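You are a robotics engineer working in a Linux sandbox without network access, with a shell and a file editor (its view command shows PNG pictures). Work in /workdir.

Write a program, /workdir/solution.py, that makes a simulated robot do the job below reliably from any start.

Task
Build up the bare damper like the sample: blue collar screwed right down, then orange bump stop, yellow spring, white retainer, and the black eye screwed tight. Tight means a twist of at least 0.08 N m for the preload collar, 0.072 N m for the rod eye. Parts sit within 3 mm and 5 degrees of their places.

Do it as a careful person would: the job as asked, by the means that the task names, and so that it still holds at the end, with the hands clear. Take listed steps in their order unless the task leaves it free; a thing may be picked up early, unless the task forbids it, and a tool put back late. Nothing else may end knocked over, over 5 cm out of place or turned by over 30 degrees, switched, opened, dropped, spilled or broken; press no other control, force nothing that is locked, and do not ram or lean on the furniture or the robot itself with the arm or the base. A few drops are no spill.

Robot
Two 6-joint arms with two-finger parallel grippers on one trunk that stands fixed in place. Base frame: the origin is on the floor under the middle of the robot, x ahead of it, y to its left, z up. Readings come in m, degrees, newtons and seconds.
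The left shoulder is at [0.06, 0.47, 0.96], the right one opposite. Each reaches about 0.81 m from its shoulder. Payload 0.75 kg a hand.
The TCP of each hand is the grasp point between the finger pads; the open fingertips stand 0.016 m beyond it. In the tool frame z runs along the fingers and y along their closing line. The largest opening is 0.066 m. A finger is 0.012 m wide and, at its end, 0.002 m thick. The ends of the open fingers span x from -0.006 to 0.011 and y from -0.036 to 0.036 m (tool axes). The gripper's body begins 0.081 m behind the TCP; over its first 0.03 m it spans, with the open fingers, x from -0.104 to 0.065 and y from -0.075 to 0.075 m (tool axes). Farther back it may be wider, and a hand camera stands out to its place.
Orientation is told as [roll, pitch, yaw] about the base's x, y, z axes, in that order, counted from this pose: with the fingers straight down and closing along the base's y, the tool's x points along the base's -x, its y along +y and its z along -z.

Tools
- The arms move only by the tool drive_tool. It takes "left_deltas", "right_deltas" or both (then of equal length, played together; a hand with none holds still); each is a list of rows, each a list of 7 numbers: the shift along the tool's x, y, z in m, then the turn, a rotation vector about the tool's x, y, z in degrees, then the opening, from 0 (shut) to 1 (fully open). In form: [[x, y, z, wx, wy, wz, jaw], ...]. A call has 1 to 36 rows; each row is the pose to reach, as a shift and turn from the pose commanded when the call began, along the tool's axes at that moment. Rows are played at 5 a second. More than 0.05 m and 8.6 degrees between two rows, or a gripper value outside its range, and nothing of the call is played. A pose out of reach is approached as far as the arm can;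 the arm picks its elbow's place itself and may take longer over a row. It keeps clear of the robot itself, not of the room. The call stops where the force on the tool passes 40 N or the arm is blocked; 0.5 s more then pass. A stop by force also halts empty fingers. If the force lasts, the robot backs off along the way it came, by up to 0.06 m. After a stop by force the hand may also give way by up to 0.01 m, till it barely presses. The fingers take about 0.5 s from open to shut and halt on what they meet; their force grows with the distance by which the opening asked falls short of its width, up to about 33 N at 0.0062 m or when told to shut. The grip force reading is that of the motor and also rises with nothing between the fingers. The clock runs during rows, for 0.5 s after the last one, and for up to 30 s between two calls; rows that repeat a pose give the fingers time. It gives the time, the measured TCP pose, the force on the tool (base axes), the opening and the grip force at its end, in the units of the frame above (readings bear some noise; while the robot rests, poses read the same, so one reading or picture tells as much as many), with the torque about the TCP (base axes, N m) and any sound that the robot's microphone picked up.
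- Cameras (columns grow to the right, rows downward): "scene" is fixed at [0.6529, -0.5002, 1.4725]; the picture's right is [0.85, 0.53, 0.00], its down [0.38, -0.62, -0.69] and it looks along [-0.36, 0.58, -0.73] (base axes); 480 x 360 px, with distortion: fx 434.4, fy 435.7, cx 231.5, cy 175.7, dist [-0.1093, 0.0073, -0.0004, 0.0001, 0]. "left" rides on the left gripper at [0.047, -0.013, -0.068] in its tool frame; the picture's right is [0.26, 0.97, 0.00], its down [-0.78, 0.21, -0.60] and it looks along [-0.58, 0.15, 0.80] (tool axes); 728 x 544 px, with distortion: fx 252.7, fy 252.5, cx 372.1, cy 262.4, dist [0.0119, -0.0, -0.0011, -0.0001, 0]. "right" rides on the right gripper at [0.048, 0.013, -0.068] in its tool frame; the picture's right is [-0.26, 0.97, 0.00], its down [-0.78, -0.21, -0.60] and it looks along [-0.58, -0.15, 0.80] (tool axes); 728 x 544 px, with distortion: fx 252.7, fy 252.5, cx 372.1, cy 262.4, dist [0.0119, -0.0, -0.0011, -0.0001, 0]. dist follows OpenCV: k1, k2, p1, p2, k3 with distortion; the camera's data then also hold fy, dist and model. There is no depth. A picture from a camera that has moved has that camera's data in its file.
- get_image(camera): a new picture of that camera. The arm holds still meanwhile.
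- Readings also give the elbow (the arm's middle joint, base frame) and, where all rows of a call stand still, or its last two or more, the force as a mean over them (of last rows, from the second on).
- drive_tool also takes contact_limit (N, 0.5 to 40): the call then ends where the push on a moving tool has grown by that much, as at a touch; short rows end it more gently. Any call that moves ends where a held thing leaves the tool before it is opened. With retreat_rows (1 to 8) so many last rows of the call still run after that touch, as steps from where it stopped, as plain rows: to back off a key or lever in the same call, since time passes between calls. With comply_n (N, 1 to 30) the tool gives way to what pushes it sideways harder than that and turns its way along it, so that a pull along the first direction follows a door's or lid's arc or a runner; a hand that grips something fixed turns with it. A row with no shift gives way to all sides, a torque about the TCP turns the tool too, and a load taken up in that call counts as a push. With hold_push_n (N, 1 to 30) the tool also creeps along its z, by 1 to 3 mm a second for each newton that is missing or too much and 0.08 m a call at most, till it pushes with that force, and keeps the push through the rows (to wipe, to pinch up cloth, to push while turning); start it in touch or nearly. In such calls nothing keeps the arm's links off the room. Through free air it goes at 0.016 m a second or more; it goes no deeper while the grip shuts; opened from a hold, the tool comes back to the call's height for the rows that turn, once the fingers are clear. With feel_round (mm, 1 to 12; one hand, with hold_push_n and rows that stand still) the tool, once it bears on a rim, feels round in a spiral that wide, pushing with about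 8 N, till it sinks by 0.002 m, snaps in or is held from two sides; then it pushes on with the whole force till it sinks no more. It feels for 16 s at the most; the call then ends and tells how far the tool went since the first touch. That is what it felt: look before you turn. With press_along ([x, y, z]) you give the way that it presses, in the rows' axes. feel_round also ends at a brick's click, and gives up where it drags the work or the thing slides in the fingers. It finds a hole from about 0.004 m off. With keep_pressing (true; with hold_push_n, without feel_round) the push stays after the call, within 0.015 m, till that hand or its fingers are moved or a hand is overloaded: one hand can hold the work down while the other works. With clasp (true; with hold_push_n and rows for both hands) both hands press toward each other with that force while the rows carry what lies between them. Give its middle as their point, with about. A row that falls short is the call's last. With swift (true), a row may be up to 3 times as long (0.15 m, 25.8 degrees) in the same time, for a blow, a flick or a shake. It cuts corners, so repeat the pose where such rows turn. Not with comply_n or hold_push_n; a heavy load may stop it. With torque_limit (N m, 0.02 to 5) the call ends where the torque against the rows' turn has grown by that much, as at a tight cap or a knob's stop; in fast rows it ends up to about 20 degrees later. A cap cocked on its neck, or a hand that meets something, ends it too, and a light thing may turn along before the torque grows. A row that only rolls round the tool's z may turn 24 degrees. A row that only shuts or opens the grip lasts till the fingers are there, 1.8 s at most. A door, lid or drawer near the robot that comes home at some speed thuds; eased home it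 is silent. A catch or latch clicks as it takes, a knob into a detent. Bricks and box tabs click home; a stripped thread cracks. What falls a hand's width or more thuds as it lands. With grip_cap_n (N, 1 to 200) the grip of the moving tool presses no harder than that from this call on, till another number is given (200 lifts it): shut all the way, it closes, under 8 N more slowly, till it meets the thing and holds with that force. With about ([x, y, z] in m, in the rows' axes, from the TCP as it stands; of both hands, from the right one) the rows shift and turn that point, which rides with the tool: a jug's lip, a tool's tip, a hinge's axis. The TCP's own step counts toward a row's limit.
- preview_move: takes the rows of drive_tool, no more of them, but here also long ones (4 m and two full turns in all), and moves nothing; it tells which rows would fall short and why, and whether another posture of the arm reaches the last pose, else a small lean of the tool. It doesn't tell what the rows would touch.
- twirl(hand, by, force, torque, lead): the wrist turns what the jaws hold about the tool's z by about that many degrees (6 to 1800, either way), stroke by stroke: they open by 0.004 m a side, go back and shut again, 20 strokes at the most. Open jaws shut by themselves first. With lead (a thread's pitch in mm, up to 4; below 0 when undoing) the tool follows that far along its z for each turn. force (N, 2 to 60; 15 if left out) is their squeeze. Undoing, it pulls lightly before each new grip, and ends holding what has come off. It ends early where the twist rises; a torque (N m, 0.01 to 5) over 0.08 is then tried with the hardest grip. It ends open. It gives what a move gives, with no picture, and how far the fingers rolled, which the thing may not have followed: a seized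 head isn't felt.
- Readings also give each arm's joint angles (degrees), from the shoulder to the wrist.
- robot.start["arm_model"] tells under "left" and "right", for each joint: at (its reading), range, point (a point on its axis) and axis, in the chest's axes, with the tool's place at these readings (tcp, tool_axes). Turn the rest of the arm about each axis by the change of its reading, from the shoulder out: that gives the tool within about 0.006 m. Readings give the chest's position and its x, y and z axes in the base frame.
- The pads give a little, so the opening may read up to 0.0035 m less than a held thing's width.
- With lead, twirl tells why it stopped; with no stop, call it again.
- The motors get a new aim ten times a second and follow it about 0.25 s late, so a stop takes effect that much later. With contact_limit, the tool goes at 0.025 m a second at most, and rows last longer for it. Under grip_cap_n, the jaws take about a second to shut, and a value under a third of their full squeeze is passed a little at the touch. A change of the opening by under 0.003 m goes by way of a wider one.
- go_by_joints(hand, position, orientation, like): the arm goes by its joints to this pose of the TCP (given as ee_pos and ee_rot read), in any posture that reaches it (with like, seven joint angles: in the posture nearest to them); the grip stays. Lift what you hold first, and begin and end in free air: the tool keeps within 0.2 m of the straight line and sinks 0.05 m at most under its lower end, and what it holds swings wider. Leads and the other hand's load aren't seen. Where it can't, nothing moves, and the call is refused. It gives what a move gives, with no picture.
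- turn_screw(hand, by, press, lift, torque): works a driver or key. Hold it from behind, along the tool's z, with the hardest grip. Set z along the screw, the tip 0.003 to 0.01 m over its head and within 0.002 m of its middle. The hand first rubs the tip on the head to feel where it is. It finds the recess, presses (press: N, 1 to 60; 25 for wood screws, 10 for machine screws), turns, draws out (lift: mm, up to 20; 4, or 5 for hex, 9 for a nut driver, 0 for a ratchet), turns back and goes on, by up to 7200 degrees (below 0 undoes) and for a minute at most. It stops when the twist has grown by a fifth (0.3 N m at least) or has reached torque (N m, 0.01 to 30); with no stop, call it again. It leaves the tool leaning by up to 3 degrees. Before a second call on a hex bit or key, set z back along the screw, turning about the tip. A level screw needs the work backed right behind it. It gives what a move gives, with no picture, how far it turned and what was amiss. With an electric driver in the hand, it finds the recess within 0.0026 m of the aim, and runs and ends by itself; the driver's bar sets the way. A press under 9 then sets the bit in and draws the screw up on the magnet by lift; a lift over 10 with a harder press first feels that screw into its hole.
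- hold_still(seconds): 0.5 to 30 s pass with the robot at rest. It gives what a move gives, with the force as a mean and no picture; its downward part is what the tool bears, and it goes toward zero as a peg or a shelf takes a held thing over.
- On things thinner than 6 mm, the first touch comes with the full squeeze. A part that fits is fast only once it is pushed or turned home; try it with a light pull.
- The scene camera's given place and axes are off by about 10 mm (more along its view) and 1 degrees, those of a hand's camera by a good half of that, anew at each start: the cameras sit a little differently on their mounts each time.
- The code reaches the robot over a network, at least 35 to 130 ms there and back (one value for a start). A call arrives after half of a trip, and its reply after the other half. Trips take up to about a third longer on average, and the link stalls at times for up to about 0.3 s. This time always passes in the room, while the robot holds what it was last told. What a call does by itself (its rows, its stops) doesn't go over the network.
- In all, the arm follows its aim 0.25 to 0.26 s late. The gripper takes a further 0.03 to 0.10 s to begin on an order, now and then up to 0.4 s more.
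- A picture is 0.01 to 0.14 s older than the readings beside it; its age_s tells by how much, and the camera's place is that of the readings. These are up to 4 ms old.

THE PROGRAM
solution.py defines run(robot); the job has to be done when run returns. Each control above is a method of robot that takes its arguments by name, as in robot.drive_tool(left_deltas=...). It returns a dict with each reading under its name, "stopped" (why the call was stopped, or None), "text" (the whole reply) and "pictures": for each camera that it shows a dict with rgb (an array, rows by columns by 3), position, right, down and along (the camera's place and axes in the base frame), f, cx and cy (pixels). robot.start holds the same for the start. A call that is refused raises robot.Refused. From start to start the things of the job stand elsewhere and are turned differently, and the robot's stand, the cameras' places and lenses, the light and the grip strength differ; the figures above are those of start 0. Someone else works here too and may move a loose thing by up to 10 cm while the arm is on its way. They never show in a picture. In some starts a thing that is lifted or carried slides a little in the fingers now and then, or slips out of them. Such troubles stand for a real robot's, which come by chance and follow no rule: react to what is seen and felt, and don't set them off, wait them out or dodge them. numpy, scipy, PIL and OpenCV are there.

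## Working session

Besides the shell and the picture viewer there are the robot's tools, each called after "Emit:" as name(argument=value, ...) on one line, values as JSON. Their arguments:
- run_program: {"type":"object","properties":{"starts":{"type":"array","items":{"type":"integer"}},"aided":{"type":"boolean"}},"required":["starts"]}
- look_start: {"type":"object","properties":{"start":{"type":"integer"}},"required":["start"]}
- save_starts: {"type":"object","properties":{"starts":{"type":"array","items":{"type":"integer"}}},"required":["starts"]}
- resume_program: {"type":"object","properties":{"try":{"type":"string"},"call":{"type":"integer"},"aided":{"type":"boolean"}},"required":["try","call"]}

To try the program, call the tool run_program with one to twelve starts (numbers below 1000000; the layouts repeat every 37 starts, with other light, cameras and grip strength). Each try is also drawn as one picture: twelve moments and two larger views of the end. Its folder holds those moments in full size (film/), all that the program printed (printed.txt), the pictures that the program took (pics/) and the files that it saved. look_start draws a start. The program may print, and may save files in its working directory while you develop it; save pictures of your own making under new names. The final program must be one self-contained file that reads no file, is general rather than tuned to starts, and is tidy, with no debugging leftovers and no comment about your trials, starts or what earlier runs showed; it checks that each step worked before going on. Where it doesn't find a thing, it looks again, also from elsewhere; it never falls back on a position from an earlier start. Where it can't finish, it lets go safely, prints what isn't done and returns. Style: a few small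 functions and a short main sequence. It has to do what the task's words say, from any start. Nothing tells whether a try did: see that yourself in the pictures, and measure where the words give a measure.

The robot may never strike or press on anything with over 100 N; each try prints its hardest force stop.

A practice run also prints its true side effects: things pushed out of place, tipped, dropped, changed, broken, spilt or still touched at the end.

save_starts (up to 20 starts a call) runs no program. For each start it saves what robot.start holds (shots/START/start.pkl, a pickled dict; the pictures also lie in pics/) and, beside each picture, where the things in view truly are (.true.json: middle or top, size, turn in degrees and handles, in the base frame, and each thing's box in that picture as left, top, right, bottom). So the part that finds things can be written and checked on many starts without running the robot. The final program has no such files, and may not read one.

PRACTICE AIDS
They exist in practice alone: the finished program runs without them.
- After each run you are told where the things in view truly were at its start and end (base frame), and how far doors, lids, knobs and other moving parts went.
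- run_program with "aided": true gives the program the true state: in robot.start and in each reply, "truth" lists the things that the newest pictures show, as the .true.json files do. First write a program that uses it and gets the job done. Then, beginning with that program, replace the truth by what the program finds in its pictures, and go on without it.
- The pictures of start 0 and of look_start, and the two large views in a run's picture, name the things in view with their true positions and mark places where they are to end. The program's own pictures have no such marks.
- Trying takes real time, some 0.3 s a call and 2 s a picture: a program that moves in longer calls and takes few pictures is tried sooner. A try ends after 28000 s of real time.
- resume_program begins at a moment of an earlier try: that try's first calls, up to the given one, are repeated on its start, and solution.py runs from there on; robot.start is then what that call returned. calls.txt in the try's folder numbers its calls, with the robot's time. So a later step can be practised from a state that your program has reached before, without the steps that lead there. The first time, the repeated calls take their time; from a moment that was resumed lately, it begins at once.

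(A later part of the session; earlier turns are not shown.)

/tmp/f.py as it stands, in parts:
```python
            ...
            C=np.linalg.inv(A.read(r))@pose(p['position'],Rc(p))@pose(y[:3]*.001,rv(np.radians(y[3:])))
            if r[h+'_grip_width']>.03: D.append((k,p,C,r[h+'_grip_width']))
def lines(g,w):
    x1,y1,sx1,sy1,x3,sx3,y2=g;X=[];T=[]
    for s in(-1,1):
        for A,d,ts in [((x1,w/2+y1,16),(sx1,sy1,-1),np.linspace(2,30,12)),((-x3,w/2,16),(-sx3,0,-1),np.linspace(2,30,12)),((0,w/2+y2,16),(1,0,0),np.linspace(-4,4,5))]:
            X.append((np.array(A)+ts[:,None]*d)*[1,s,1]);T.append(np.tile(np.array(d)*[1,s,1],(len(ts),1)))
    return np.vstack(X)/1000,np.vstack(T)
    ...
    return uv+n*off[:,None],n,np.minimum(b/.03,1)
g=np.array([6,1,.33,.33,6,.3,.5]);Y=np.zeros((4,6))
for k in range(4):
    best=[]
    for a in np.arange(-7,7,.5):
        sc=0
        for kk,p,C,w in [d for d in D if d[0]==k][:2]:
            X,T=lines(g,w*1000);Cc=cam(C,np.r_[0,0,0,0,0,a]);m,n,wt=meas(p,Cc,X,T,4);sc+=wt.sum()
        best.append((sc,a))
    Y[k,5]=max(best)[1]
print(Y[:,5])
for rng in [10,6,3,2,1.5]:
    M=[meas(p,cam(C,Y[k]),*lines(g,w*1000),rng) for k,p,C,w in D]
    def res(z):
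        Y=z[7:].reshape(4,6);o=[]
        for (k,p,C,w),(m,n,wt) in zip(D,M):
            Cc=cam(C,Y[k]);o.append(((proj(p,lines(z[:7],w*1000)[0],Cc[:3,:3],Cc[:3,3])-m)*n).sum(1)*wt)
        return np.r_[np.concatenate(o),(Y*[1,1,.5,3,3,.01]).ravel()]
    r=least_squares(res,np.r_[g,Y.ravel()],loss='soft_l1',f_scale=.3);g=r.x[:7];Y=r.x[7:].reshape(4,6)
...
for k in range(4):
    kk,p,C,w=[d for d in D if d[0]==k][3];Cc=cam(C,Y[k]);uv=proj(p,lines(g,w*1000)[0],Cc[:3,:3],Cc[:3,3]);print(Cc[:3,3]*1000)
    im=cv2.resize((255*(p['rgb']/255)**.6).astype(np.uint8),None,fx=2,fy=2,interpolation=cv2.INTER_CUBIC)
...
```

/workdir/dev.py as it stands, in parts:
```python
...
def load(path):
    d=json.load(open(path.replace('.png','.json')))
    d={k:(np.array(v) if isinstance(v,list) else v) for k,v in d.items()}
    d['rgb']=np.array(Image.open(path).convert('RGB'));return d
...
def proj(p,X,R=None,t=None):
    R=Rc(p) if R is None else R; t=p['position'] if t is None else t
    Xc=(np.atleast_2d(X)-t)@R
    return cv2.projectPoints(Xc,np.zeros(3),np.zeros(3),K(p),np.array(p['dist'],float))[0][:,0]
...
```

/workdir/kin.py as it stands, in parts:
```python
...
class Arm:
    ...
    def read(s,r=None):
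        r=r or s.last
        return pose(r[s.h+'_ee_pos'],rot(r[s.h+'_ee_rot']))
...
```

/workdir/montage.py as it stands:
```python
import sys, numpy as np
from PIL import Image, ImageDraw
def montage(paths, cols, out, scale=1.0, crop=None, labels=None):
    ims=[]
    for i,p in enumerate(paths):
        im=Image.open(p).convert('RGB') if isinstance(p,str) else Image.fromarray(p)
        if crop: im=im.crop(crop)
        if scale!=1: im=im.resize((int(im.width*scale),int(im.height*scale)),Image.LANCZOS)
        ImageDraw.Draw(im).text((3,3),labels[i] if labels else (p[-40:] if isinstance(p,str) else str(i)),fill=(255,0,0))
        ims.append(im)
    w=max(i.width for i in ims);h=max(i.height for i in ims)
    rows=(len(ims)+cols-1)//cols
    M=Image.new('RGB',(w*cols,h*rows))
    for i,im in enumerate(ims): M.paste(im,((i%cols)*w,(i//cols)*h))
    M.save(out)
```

View /workdir/view/m1.png

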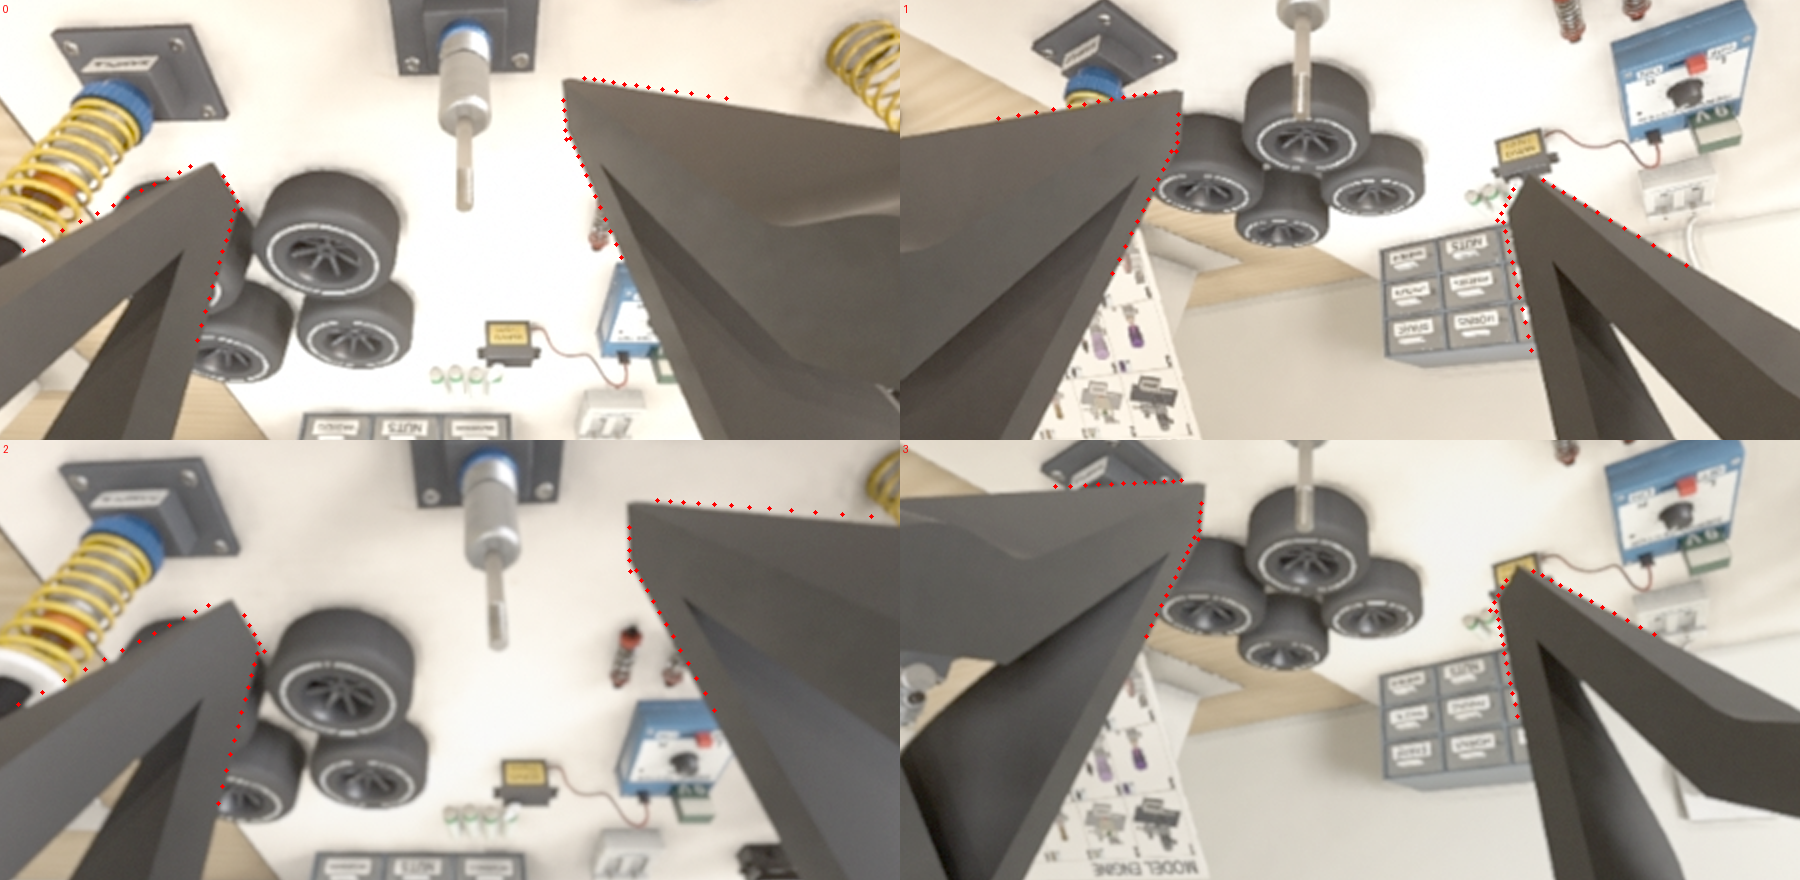

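```bash
cd /workdir; python3 - <<'E'
s=open('/tmp/f.py').read()
s=s.replace("def lines(g,w):","""D2=[]
for k in range(4):
    op=[d for d in D if d[0]==k and d[3]>.06];p=dict(op[0][1]);p['rgb']=np.percentile([d[1]['rgb'] for d in op],80,axis=0).astype(np.uint8)
    D2+=[(k,p,op[0][2],.066)]*2+[d for d in D if d[0]==k and d[3]<.06]
D=D2
def lines(g,w):""")
s=s.replace("g=np.array([6,1,.33,.33,6,.3,.5])","g=np.array([8,1,.28,.33,2.5,.3,.3])").replace("[10,6,3,2,1.5]","[14,14,10,10,6,6,3,2,1.5]").replace("[1,1,.5,3,3,.01]","[.3,.3,.1,1,1,.01]").replace("[0,0,0,0,0,a]","[0,0,0,0,0,a*0]").replace("Y[k,5]=max(best)[1]","pass").replace("np.linspace(-4,4,5)","np.linspace(-1,6,5)").replace("if d[0]==k][3]","if d[0]==k][0]")
open('/tmp/f2.py','w').write(s)
E
python3 /tmp/f2.py
```

```text
[0. 0. 0. 0.]
[7.804, 3.581, 0.229, 0.334, 3.063, 0.155, -0.807] 0.3727359024526705
[7.399, 4.371, 0.238, 0.316, 2.846, 0.161, -0.704] 0.35016096863368457
[7.407, 4.35, 0.239, 0.314, 2.824, 0.16, -0.696] 0.3468830104357985
[7.45, 4.338, 0.239, 0.315, 2.787, 0.16, -0.695] 0.347934940323787
[7.466, 4.288, 0.238, 0.318, 2.805, 0.154, -0.68] 0.32099293478703755
[7.46, 4.274, 0.238, 0.316, 2.807, 0.154, -0.672] 0.319267451437965
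[7.539, 4.125, 0.24, 0.31, 2.721, 0.16, -0.651] 0.2521672743677966
[7.506, 3.992, 0.24, 0.309, 2.787, 0.16, -0.649] 0.2222668319582522
[7.475, 4.034, 0.241, 0.307, 2.802, 0.16, -0.653] 0.19732498354016204
[[-0.38 -1.06  1.1  -2.52 -0.05 -0.19]
 [-0.3   1.65  0.09  2.43  0.4   1.16]
 [ 0.17 -0.77  0.99 -1.55  0.01 -1.54]
 [ 0.55  0.73  0.55  1.59 -0.54 -0.06]]
[ 46.99  16.83 -66.42]
[ 50.49 -10.43 -66.55]
[ 42.94  11.08 -57.49]
[ 48.61 -11.96 -80.17]
```

View /workdir/view/m1.png

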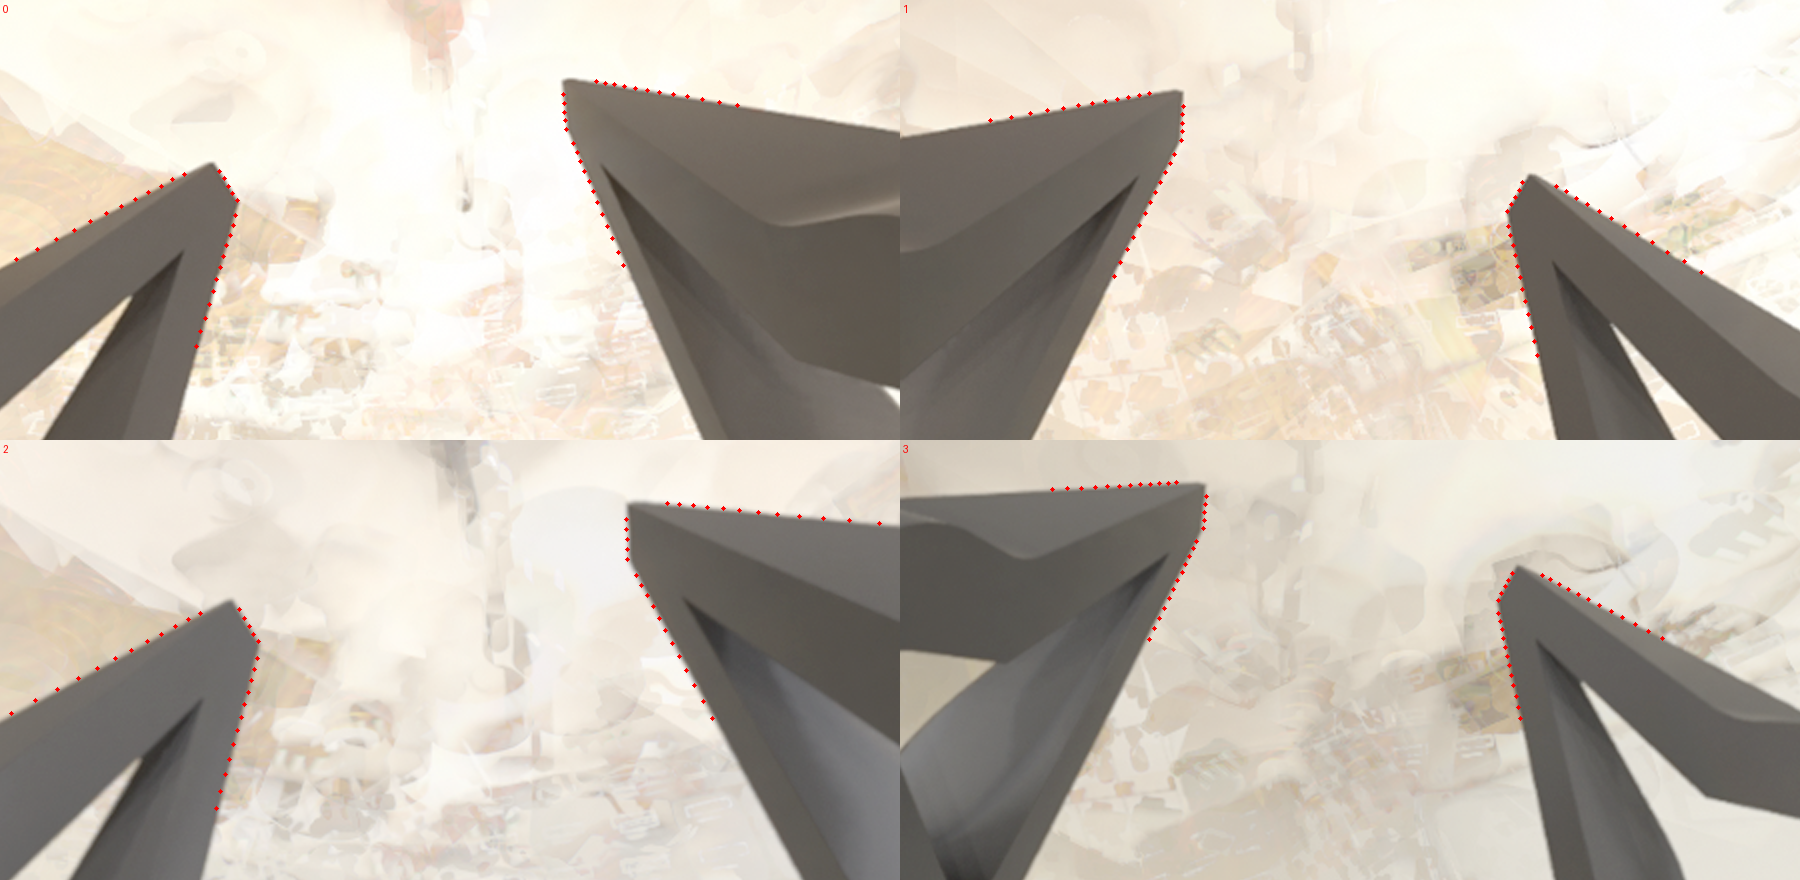

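```bash
cd /workdir; python3 - <<'E'
s=open('/tmp/f2.py').read()
s=s.replace("x1,y1,sx1,sy1,x3,sx3,y2=g","x1,y1,sx1,sy1,x3,sx3,y2,y3,sy3,z2,dy,dz=g").replace("((-x3,w/2,16),(-sx3,0,-1)","((-x3,w/2+y3,16),(-sx3,sy3,-1)").replace("((0,w/2+y2,16),(1,0,0)","((0,w/2+y2,16+z2),(1,dy,dz)")
s=s.replace("g=np.array([8,1,.28,.33,2.5,.3,.3])","g=np.array([8,1,.28,.33,2.5,.3,.3,0,0,0,0,0])").replace("z[7:]","z[12:]").replace("z[:7]","z[:12]").replace("r.x[:7]","r.x[:12]").replace("r.x[7:]","r.x[12:]").replace("[.3,.3,.1,1,1,.01]","[1,1,.5,3,3,.01]")
open('/tmp/f3.py','w').write(s)
E
python3 /tmp/f3.py
```

```text
[0. 0. 0. 0.]
[7.426, 3.295, 0.197, 0.462, 1.285, 0.383, -0.646, -0.425, 0.106, -1.688, 0.011, 0.02] 0.2939632075631017
[7.553, 3.581, 0.196, 0.443, 0.784, 0.397, -0.695, -0.705, 0.119, -1.524, 0.007, 0.025] 0.2908400506834483
[7.582, 3.404, 0.194, 0.45, 0.865, 0.394, -0.608, -0.649, 0.118, -1.462, 0.003, 0.028] 0.29749897204911935
[7.569, 3.528, 0.194, 0.451, 0.862, 0.395, -0.624, -0.642, 0.119, -1.456, 0.005, 0.027] 0.28936915242021277
[7.666, 3.241, 0.19, 0.464, 0.859, 0.399, -0.601, -0.639, 0.122, -1.445, 0.005, 0.028] 0.2930632953235566
[7.634, 3.344, 0.19, 0.462, 0.867, 0.399, -0.603, -0.634, 0.122, -1.456, 0.005, 0.028] 0.30565732084762454
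[7.687, 3.181, 0.19, 0.465, 0.94, 0.401, -0.543, -0.581, 0.123, -1.299, 0.005, 0.028] 0.29996995769915297
[7.687, 3.155, 0.189, 0.467, 0.952, 0.4, -0.535, -0.571, 0.123, -1.282, 0.005, 0.025] 0.285730622031766
[7.703, 3.071, 0.19, 0.466, 0.887, 0.397, -0.584, -0.621, 0.121, -1.343, 0.004, 0.02] 0.26440260937172777
[[-0.3  -0.03  0.36  0.19 -0.06  1.09]
 [-0.33  0.18 -0.55 -1.01 -0.01 -0.95]
 [ 0.4   0.04 -0.09  0.25  0.03 -0.67]
 [ 0.28 -0.79  0.3  -2.32  0.02 -1.91]]
[ 46.61  22.09 -66.22]
[ 50.36 -17.74 -65.95]
[ 42.97  14.38 -58.17]
[ 46.99 -20.5  -79.79]
```

```bash
cd /workdir; python3 - <<'E'
s=open('/tmp/f3.py').read()
s=s.replace("    x1,y1,sx1,sy1,x3,sx3,y2,y3,sy3,z2,dy,dz=g;X=[];T=[]\n    for s in(-1,1):\n","    X=[];T=[]\n    for s in(-1,1):\n        x1,y1,sx1,sy1,x3,sx3,y2,y3,sy3,z2,dy,dz=g[:12] if s<0 else g[12:]\n")
s=s.replace("0,0,0,0,0])","0,0,0,0,0]*2)",1).replace("z[12:]","z[24:]").replace("z[:12]","z[:24]").replace("r.x[:12]","r.x[:24]").replace("r.x[12:]","r.x[24:]")
s=s.replace("print(Y)","print(Y);print(g.reshape(2,12));np.set_printoptions(precision=1,linewidth=250);print(np.c_[[d[3]*1000 for d in D],r.fun[:-24].reshape(len(D),-1)[:,[0,5,11,12,17,23,24,28,29,34,40,41,46,52,53,57]]])")
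open('/tmp/f4.py','w').write(s)
E
python3 /tmp/f4.py | tail -28
```

```text
[3.998, 8.846, 0.143, 0.575, 2.509, 0.468, -0.923, -0.897, 0.153, -2.059, 0.06, 0.027, 11.209, -3.715, 0.2, 0.484, -0.493, 0.435, 0.235, -0.097, 0.14, -1.465, -0.022, 0.34] 0.2080846406103426
[3.998, 8.854, 0.143, 0.574, 2.503, 0.467, -0.918, -0.891, 0.152, -2.068, 0.06, 0.026, 11.191, -3.713, 0.201, 0.482, -0.473, 0.434, 0.25, -0.104, 0.139, -1.252, -0.026, 0.301] 0.19987477265748327
[[-0.53  0.48 -0.8   0.01  0.04 -1.28]
 [-0.22 -0.22  0.63 -3.01 -0.32 -3.93]
 [ 0.32  0.3  -0.91  0.06  0.01 -3.35]
 [ 0.33 -1.06  1.47 -3.71  0.05 -5.44]]
[[ 4.    8.85  0.14  0.57  2.5   0.47 -0.92 -0.89  0.15 -2.07  0.06  0.03]
 [11.19 -3.71  0.2   0.48 -0.47  0.43  0.25 -0.1   0.14 -1.25 -0.03  0.3 ]]
[[66.   0.   0.1  0.3 -0.3 -0.   0.3 -0.  -0.1 -0.  -0.3 -0.3 -0.  -0.  -0.2  0.4  0.1]
 [66.   0.   0.1  0.3 -0.3 -0.   0.3 -0.  -0.1 -0.  -0.3 -0.3 -0.  -0.  -0.2  0.4  0.1]
 [49.9 -0.1  0.  -0.2  0.1 -0.  -0.1 -0.2 -0.2 -0.1  0.1  1.  -0.2  0.3  0.6  0.  -0.2]
 [32.9  0.  -0.  -0.5  0.  -0.1 -0.8 -0.2  0.   0.1  0.   0.2 -0.4 -0.3  0.2  0.2 -0.1]
 [66.  -0.7 -0.4 -0.   0.5  0.4  0.8  0.3  0.2  0.4 -0.   0.2  0.   0.2  0.3  0.9  0.4]
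 [66.  -0.7 -0.4 -0.   0.5  0.4  0.8  0.3  0.2  0.4 -0.   0.2  0.   0.2  0.3  0.9  0.4]
 [50.   1.3  1.6  1.7 -0.7 -0.1 -0.3 -0.   1.   0.1 -1.3 -0.1 -1.6 -0.1 -1.4  1.   1. ]
 [33.1  0.3  1.2 -0.4  0.3  0.  -1.4 -1.  -0.4 -0.2 -1.8 -0.2 -0.1 -0.5  0.2  0.1  0.2]
 [66.  -0.1 -0.2  0.1 -0.3 -0.2 -0.3  0.1  0.  -0.   0.3 -0.1  0.3 -0.2 -1.1  0.3  0.3]
 [66.  -0.1 -0.2  0.1 -0.3 -0.2 -0.3  0.1  0.  -0.   0.3 -0.1  0.3 -0.2 -1.1  0.3  0.3]
 [49.9  0.4  0.1 -0.2  0.8  0.9  0.5 -0.7 -0.8 -0.1  0.5  1.1  0.4  0.8  0.6 -0.2  0. ]
 [33.1  0.2  0.6  0.2  0.2 -0.1 -0.8  0.   0.1  0.  -0.1 -0.1 -0.   0.3  0.2  0.  -0.1]
 [66.  -0.  -0.2 -0.1 -0.1  0.1  0.5 -0.3 -0.7 -0.2  0.1  0.  -0.1  0.2  0.4  1.1 -0.2]
 [66.  -0.  -0.2 -0.1 -0.1  0.1  0.5 -0.3 -0.7 -0.2  0.1  0.  -0.1  0.2  0.4  1.1 -0.2]
 [50.1  0.1  0.2 -0.  -1.3 -0.2 -0.8  1.2  0.9  0.  -0.5 -0.  -1.1 -1.  -0.6  1.   0.9]
 [32.9  0.8  0.3  0.8 -0.6 -0.9 -1.5 -0.1 -0.3  0.1 -0.3  0.  -0.  -0.   0.   0.   0.3]]
[ 47.1  20.4 -67.5]
[ 49.8 -23.  -63.8]
[ 43.5  12.4 -59. ]
[ 45.7 -25.5 -78.1]
```

```bash
cd /workdir; python3 - <<'E'
s=open('/tmp/f.py').read()
s=s[:s.index('def lines')].replace("if r[h+'_grip_width']>.03:","if l[1]=='jaw':")+'''
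ims=[]
for k in range(4):
    op=[d for d in D if d[0]==k][:4]
    im=np.zeros((544*3,728*3,3),np.uint8)+255
    for (kk,p,C,w),col in zip(op,[(0,0,0),(255,0,0),(0,160,0),(0,0,255)]):
        g=cv2.resize(p['rgb'].max(2),None,fx=3,fy=3,interpolation=cv2.INTER_CUBIC)
        cs,_=cv2.findContours((g<105).astype(np.uint8),cv2.RETR_EXTERNAL,cv2.CHAIN_APPROX_NONE)
        cv2.drawContours(im,[c for c in cs if len(c)>800],-1,col,1)
    for x,z in [(.008,.016),(-.003,.016)]:
        for y in [-.033,-.025,-.0165,-.008,0,.008,.0165,.025,.033]:
            u=proj(p,[x,y,z],C[:3,:3],C[:3,3])[0];cv2.circle(im,tuple(((u+.5)*3).astype(int)),3,(255,0,255),-1)
    ims.append(im[520:920,650:1550])
montage(ims,2,'view/m1.png')
'''
open('/tmp/f5.py','w').write(s)
E
python3 /tmp/f5.py
```

```text
(no output)
```

View /workdir/view/m1.png

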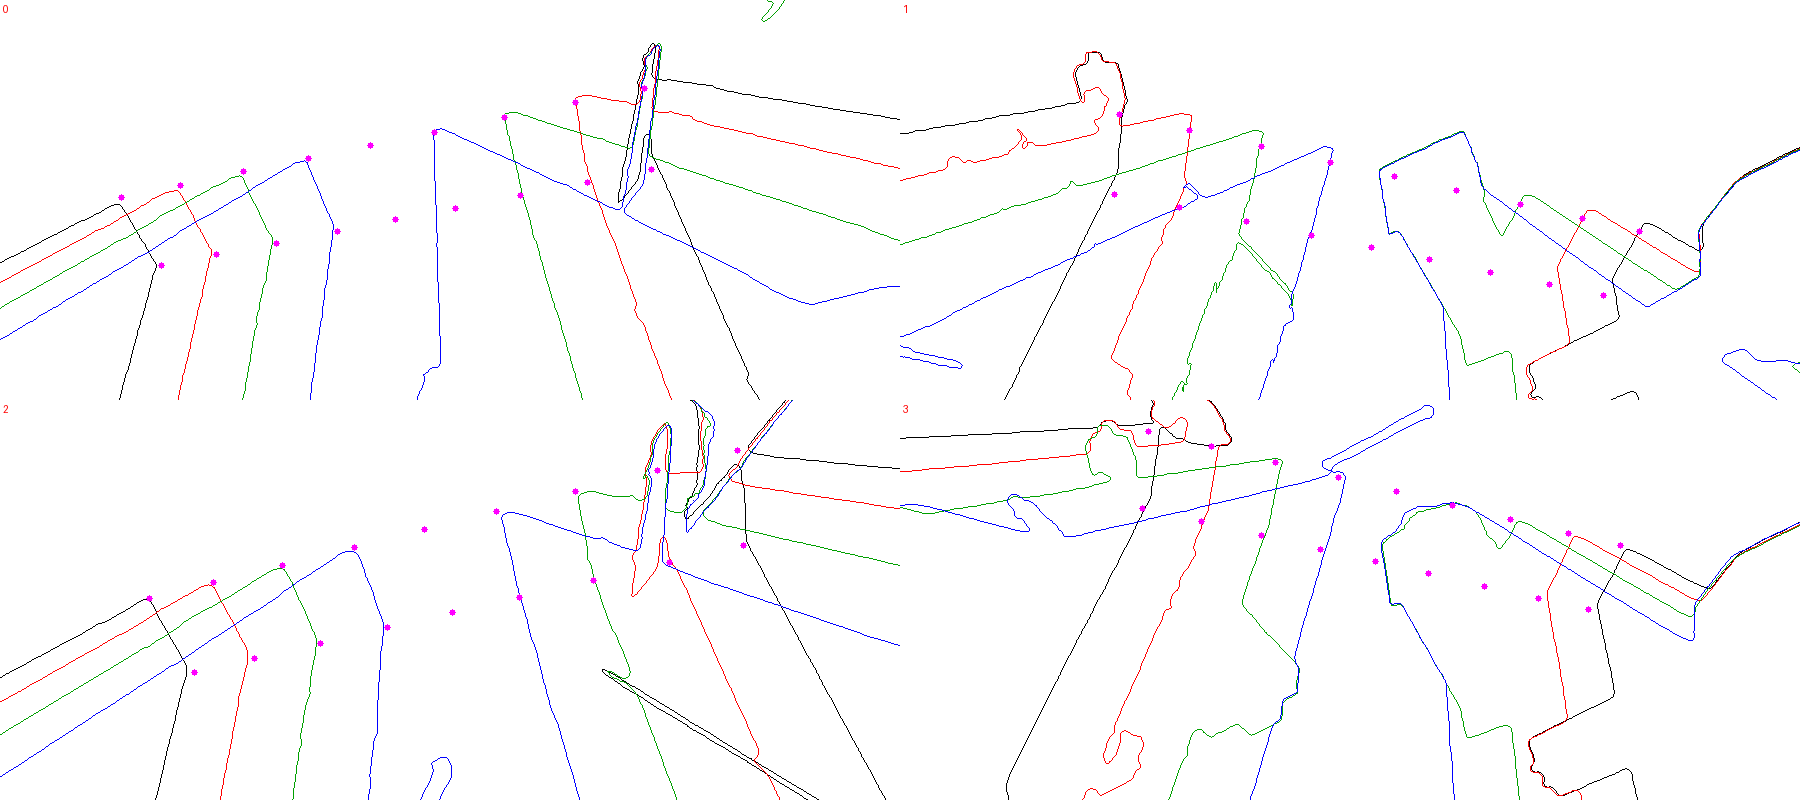

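```bash
cd /workdir; python3 - <<'E'
from dev import *
names=['preload collar','bump stop','coil spring','spring retainer','rod eye']
M=np.zeros((10*100,19*100,3),np.uint8)
stats={n:[] for n in names}
for i in range(37):
    for k,n in enumerate(names):
        best=None
        for c in ['left','right']:
            for t in json.load(open(f'shots/{i}/pics/000_{c}.true.json'))['things']:
                if t['name']==n and 'box' in t:
                    b=t['box'];a=(b[2]-b[0])*(b[3]-b[1])
                    if b[0]>5 and b[1]>5 and b[2]<720 and (best is None or a>best[0]): best=(a,c,b)
        if best is None: continue
        a,c,b=best;im=Image.open(f'shots/{i}/pics/000_{c}.png').convert('RGB');cx,cy=(b[0]+b[2])/2,(b[1]+b[3])/2;r=max(b[2]-b[0],b[3]-b[1])*.8
        M[(k+5*(i//19))*100:,(i%19)*100:][:100,:100]=np.array(im.crop((int(cx-r),int(cy-r),int(cx+r),int(cy+r))).resize((100,100),Image.BICUBIC))
        A=np.array(im).astype(float);flat=A.reshape(-1,3);v=flat.max(1);w=np.median(flat[(v>np.percentile(v,60))&(v<250)],0)
        px=A[b[1]:b[3],b[0]:b[2]].reshape(-1,3)/w
        s=(px.max(1)-px.min(1)) if k<3 else -px.max(1) if k==4 else px.max(1)
        stats[n].append(np.r_[np.median(px[s>=np.percentile(s,75)],0),w])
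Image.fromarray(M).save('view/m1.png')
np.set_printoptions(precision=2)
for n in names: print(n,np.percentile(stats[n],[0,20,50,80,100],axis=0),sep='\n')
E
```

```text
preload collar
[[  0.09   0.19   0.35 176.   159.   138.  ]
 [  0.13   0.26   0.46 197.4  181.4  159.  ]
 [  0.16   0.3    0.54 217.   194.   175.  ]
 [  0.2    0.36   0.67 224.   205.   186.  ]
 [  0.39   0.73   1.17 242.   226.   213.  ]]
bump stop
[[  0.66   0.36   0.16 178.   168.   147.  ]
 [  0.82   0.43   0.21 210.2  185.2  162.  ]
 [  0.86   0.47   0.25 218.   197.   175.  ]
 [  0.94   0.52   0.28 228.   204.4  186.2 ]
 [  1.     0.59   0.4  239.   226.   213.  ]]
coil spring
[[  0.51   0.41   0.18 180.   168.   146.  ]
 [  0.68   0.57   0.21 199.8  180.2  156.2 ]
 [  0.74   0.64   0.27 216.   191.   175.  ]
 [  0.84   0.72   0.34 224.4  204.4  186.2 ]
 [  1.02   0.91   0.47 242.   226.   213.  ]]
spring retainer
[[  0.78   0.78   0.77 189.   170.   143.  ]
 [  0.94   0.94   0.93 204.   185.   159.  ]
 [  1.01   1.03   1.05 219.   197.   175.5 ]
 [  1.1    1.19   1.24 228.   206.   188.  ]
 [  1.2    1.26   1.45 242.   226.   213.  ]]
rod eye
[[  0.06   0.05   0.03 178.   168.   149.  ]
 [  0.08   0.07   0.05 194.   178.   159.  ]
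 [  0.1    0.07   0.06 210.5  189.5  169.5 ]
 [  0.12   0.1    0.08 222.   205.   184.  ]
 [  0.17   0.14   0.13 242.   224.   208.  ]]
```

View /workdir/view/m1.png

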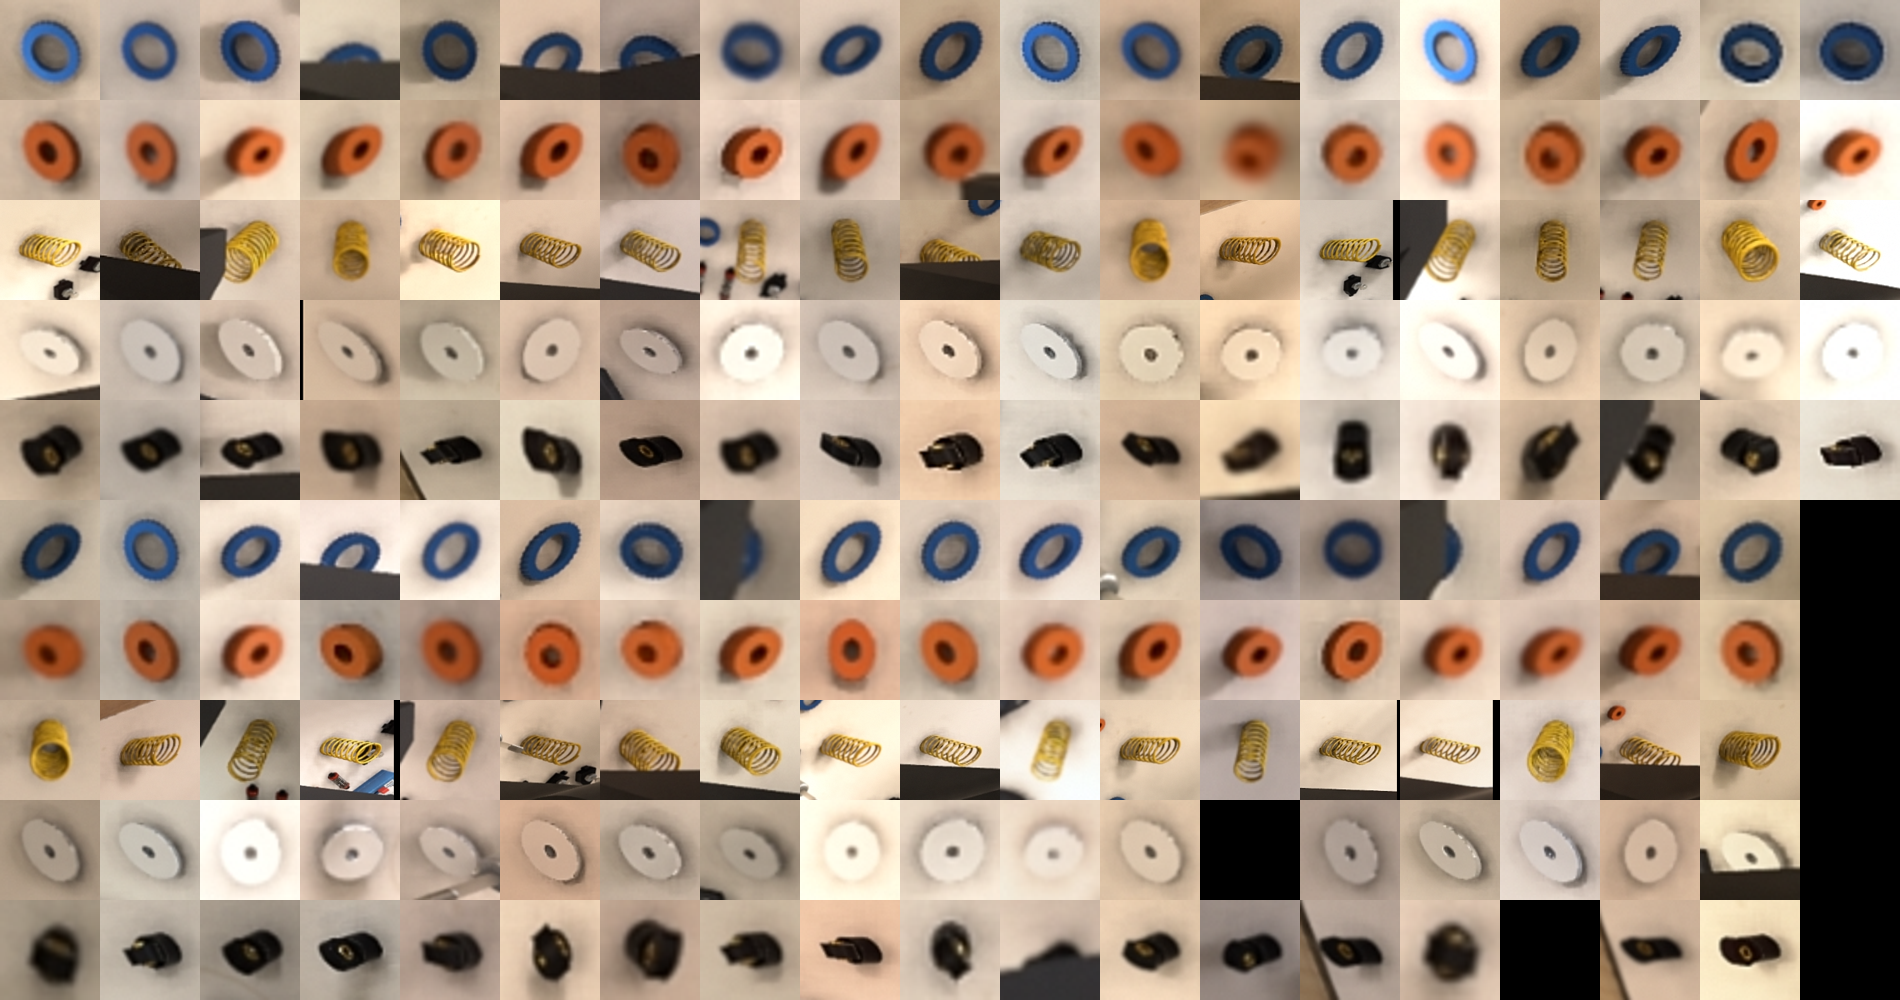

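```bash
cd /workdir; ls; cat kin.py; cat dev.py; cat montage.py
```

```text
__pycache__
ba.py
dev.py
fitstand.py
kin.py
montage.py
pics
runs
sfm.py
shots
solution.py
start0
view
import numpy as np
from scipy.spatial.transform import Rotation as Rot
DOWN=np.diag([-1.,1,-1])
J6=[0,1,3,4,5,6]
def rot(r): return Rot.from_euler('xyz',r,degrees=True).as_matrix()@DOWN
def pose(p,R):
    T=np.eye(4);T[:3,:3]=R;T[:3,3]=p;return T
def rv(w): return Rot.from_rotvec(w).as_matrix()
def lg(R): return Rot.from_matrix(R).as_rotvec()
def diff(A,B): return np.r_[A[:3,3]-B[:3,3],lg(A[:3,:3]@B[:3,:3].T)]
class Arm:
    def __init__(s,robot,h,start=None):
        s.r=robot;s.h=h;s.last=start or robot.start
        m=s.last['arm_model'][h]
        s.q0=np.radians(m['at'])[J6];s.P=np.array(m['point'])[J6]+s.last['chest position']
        s.A=np.array(m['axis'])[J6];s.A/=np.linalg.norm(s.A,axis=1)[:,None]
        s.T0=pose(np.array(m['tcp'])+s.last['chest position'],Rot.from_matrix(np.array(m['tool_axes']).T).as_matrix())
        s.cmd=s.read();s.jaw=1.;s.log=[]
    def read(s,r=None):
        r=r or s.last
        return pose(r[s.h+'_ee_pos'],rot(r[s.h+'_ee_rot']))
    def q(s,r=None): return np.radians((r or s.last)[s.h+'_joint angles'])[J6]
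    def fk(s,q,jac=False):
        T=np.eye(4);ax=[];pt=[]
        for a,p,d in zip(s.A,s.P,q-s.q0):
            ax.append(T[:3,:3]@a);pt.append(T[:3,:3]@p+T[:3,3])
            R=rv(a*d);T=T@pose(p-R@p,R)
        T=T@s.T0
        if not jac: return T
        ax=np.array(ax);return T,np.r_[np.cross(ax,T[:3,3]-np.array(pt)).T,ax.T]
    def ik(s,T,q=None):
        q=s.q() if q is None else q.copy()
        for _ in range(60):
            F,J=s.fk(q,True);e=diff(T,F)
            if np.abs(e).max()<1e-6: break
            d=np.linalg.solve(J.T@J+1e-6*np.eye(6),J.T@e)
            q=q+d*min(1,0.2/np.abs(d).max());q[2]=max(q[2],np.radians(12))
        return q
    def play(s,Ts,jaw=None,**kw):
        if jaw is not None: s.jaw=jaw
        rows=[]
        for T in Ts:
            D=np.linalg.inv(s.cmd)@T
            rows.append([float(x) for x in [*D[:3,3],*np.degrees(lg(D[:3,:3])),s.jaw]])
        s.last=s.r.drive_tool(**{s.h+'_deltas':rows},**kw)
        s.cmd=Ts[-1].copy()
        s.log.append(('move',s.cmd.copy(),{k:v for k,v in s.last.items() if k!='pictures'}))
        return s.last
    def move(s,T,jaw=None,step=0.03,hold=0,**kw):
        d=diff(T,s.cmd)
        n=int(max(1,np.ceil(np.linalg.norm(d[:3])/step),np.ceil(np.degrees(np.linalg.norm(d[3:]))/8)))
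        return s.play([pose(s.cmd[:3,3]+d[:3]*f,rv(d[3:]*f)@s.cmd[:3,:3]) for f in np.arange(1,n+1)/n]+[T]*hold,jaw,**kw)
    def pic(s,tag=''):
        r=s.r.get_image(camera=s.h);p=r['pictures'][s.h]
        s.log.append(('pic',tag,p,r.get('truth')));return p
import json, pickle, numpy as np, cv2
from PIL import Image
from scipy.spatial.transform import Rotation as Rot
np.set_printoptions(precision=4,suppress=True,linewidth=200)
def load(path):
    d=json.load(open(path.replace('.png','.json')))
    d={k:(np.array(v) if isinstance(v,list) else v) for k,v in d.items()}
    d['rgb']=np.array(Image.open(path).convert('RGB'));return d
def K(p): return np.array([[p['f'],0,p['cx']],[0,p['fy'],p['cy']],[0,0,1.]])
def Rc(p):
    R=np.column_stack([p['right'],p['down'],p['along']]);u,_,v=np.linalg.svd(R);return u@v
def proj(p,X,R=None,t=None):
    R=Rc(p) if R is None else R; t=p['position'] if t is None else t
    Xc=(np.atleast_2d(X)-t)@R
    return cv2.projectPoints(Xc,np.zeros(3),np.zeros(3),K(p),np.array(p['dist'],float))[0][:,0]
def ray(p,uv,R=None):
    R=Rc(p) if R is None else R
    n=cv2.undistortPoints(np.array(uv,float).reshape(-1,1,2),K(p),np.array(p['dist'],float))[:,0]
    return np.c_[n,np.ones(len(n))]@R.T
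def onplane(p,uv,z):
    d=ray(p,uv);return p['position']+d*((z-p['position'][2])/d[:,2])[:,None]
def truth(i):
    d={}
    for c in ['scene','left','right']:
        for t in json.load(open(f'/workdir/shots/{i}/pics/000_{c}.true.json'))['things']:
            d.setdefault(t['name'],[])
            if not any(t['centre']==u['centre'] for u in d[t['name']]): d[t['name']].append(t)
    return d
import sys, numpy as np
from PIL import Image, ImageDraw
def montage(paths, cols, out, scale=1.0, crop=None, labels=None):
    ims=[]
    for i,p in enumerate(paths):
        im=Image.open(p).convert('RGB') if isinstance(p,str) else Image.fromarray(p)
        if crop: im=im.crop(crop)
        if scale!=1: im=im.resize((int(im.width*scale),int(im.height*scale)),Image.LANCZOS)
        ImageDraw.Draw(im).text((3,3),labels[i] if labels else (p[-40:] if isinstance(p,str) else str(i)),fill=(255,0,0))
        ims.append(im)
    w=max(i.width for i in ims);h=max(i.height for i in ims)
    rows=(len(ims)+cols-1)//cols
    M=Image.new('RGB',(w*cols,h*rows))
    for i,im in enumerate(ims): M.paste(im,((i%cols)*w,(i//cols)*h))
    M.save(out)
```

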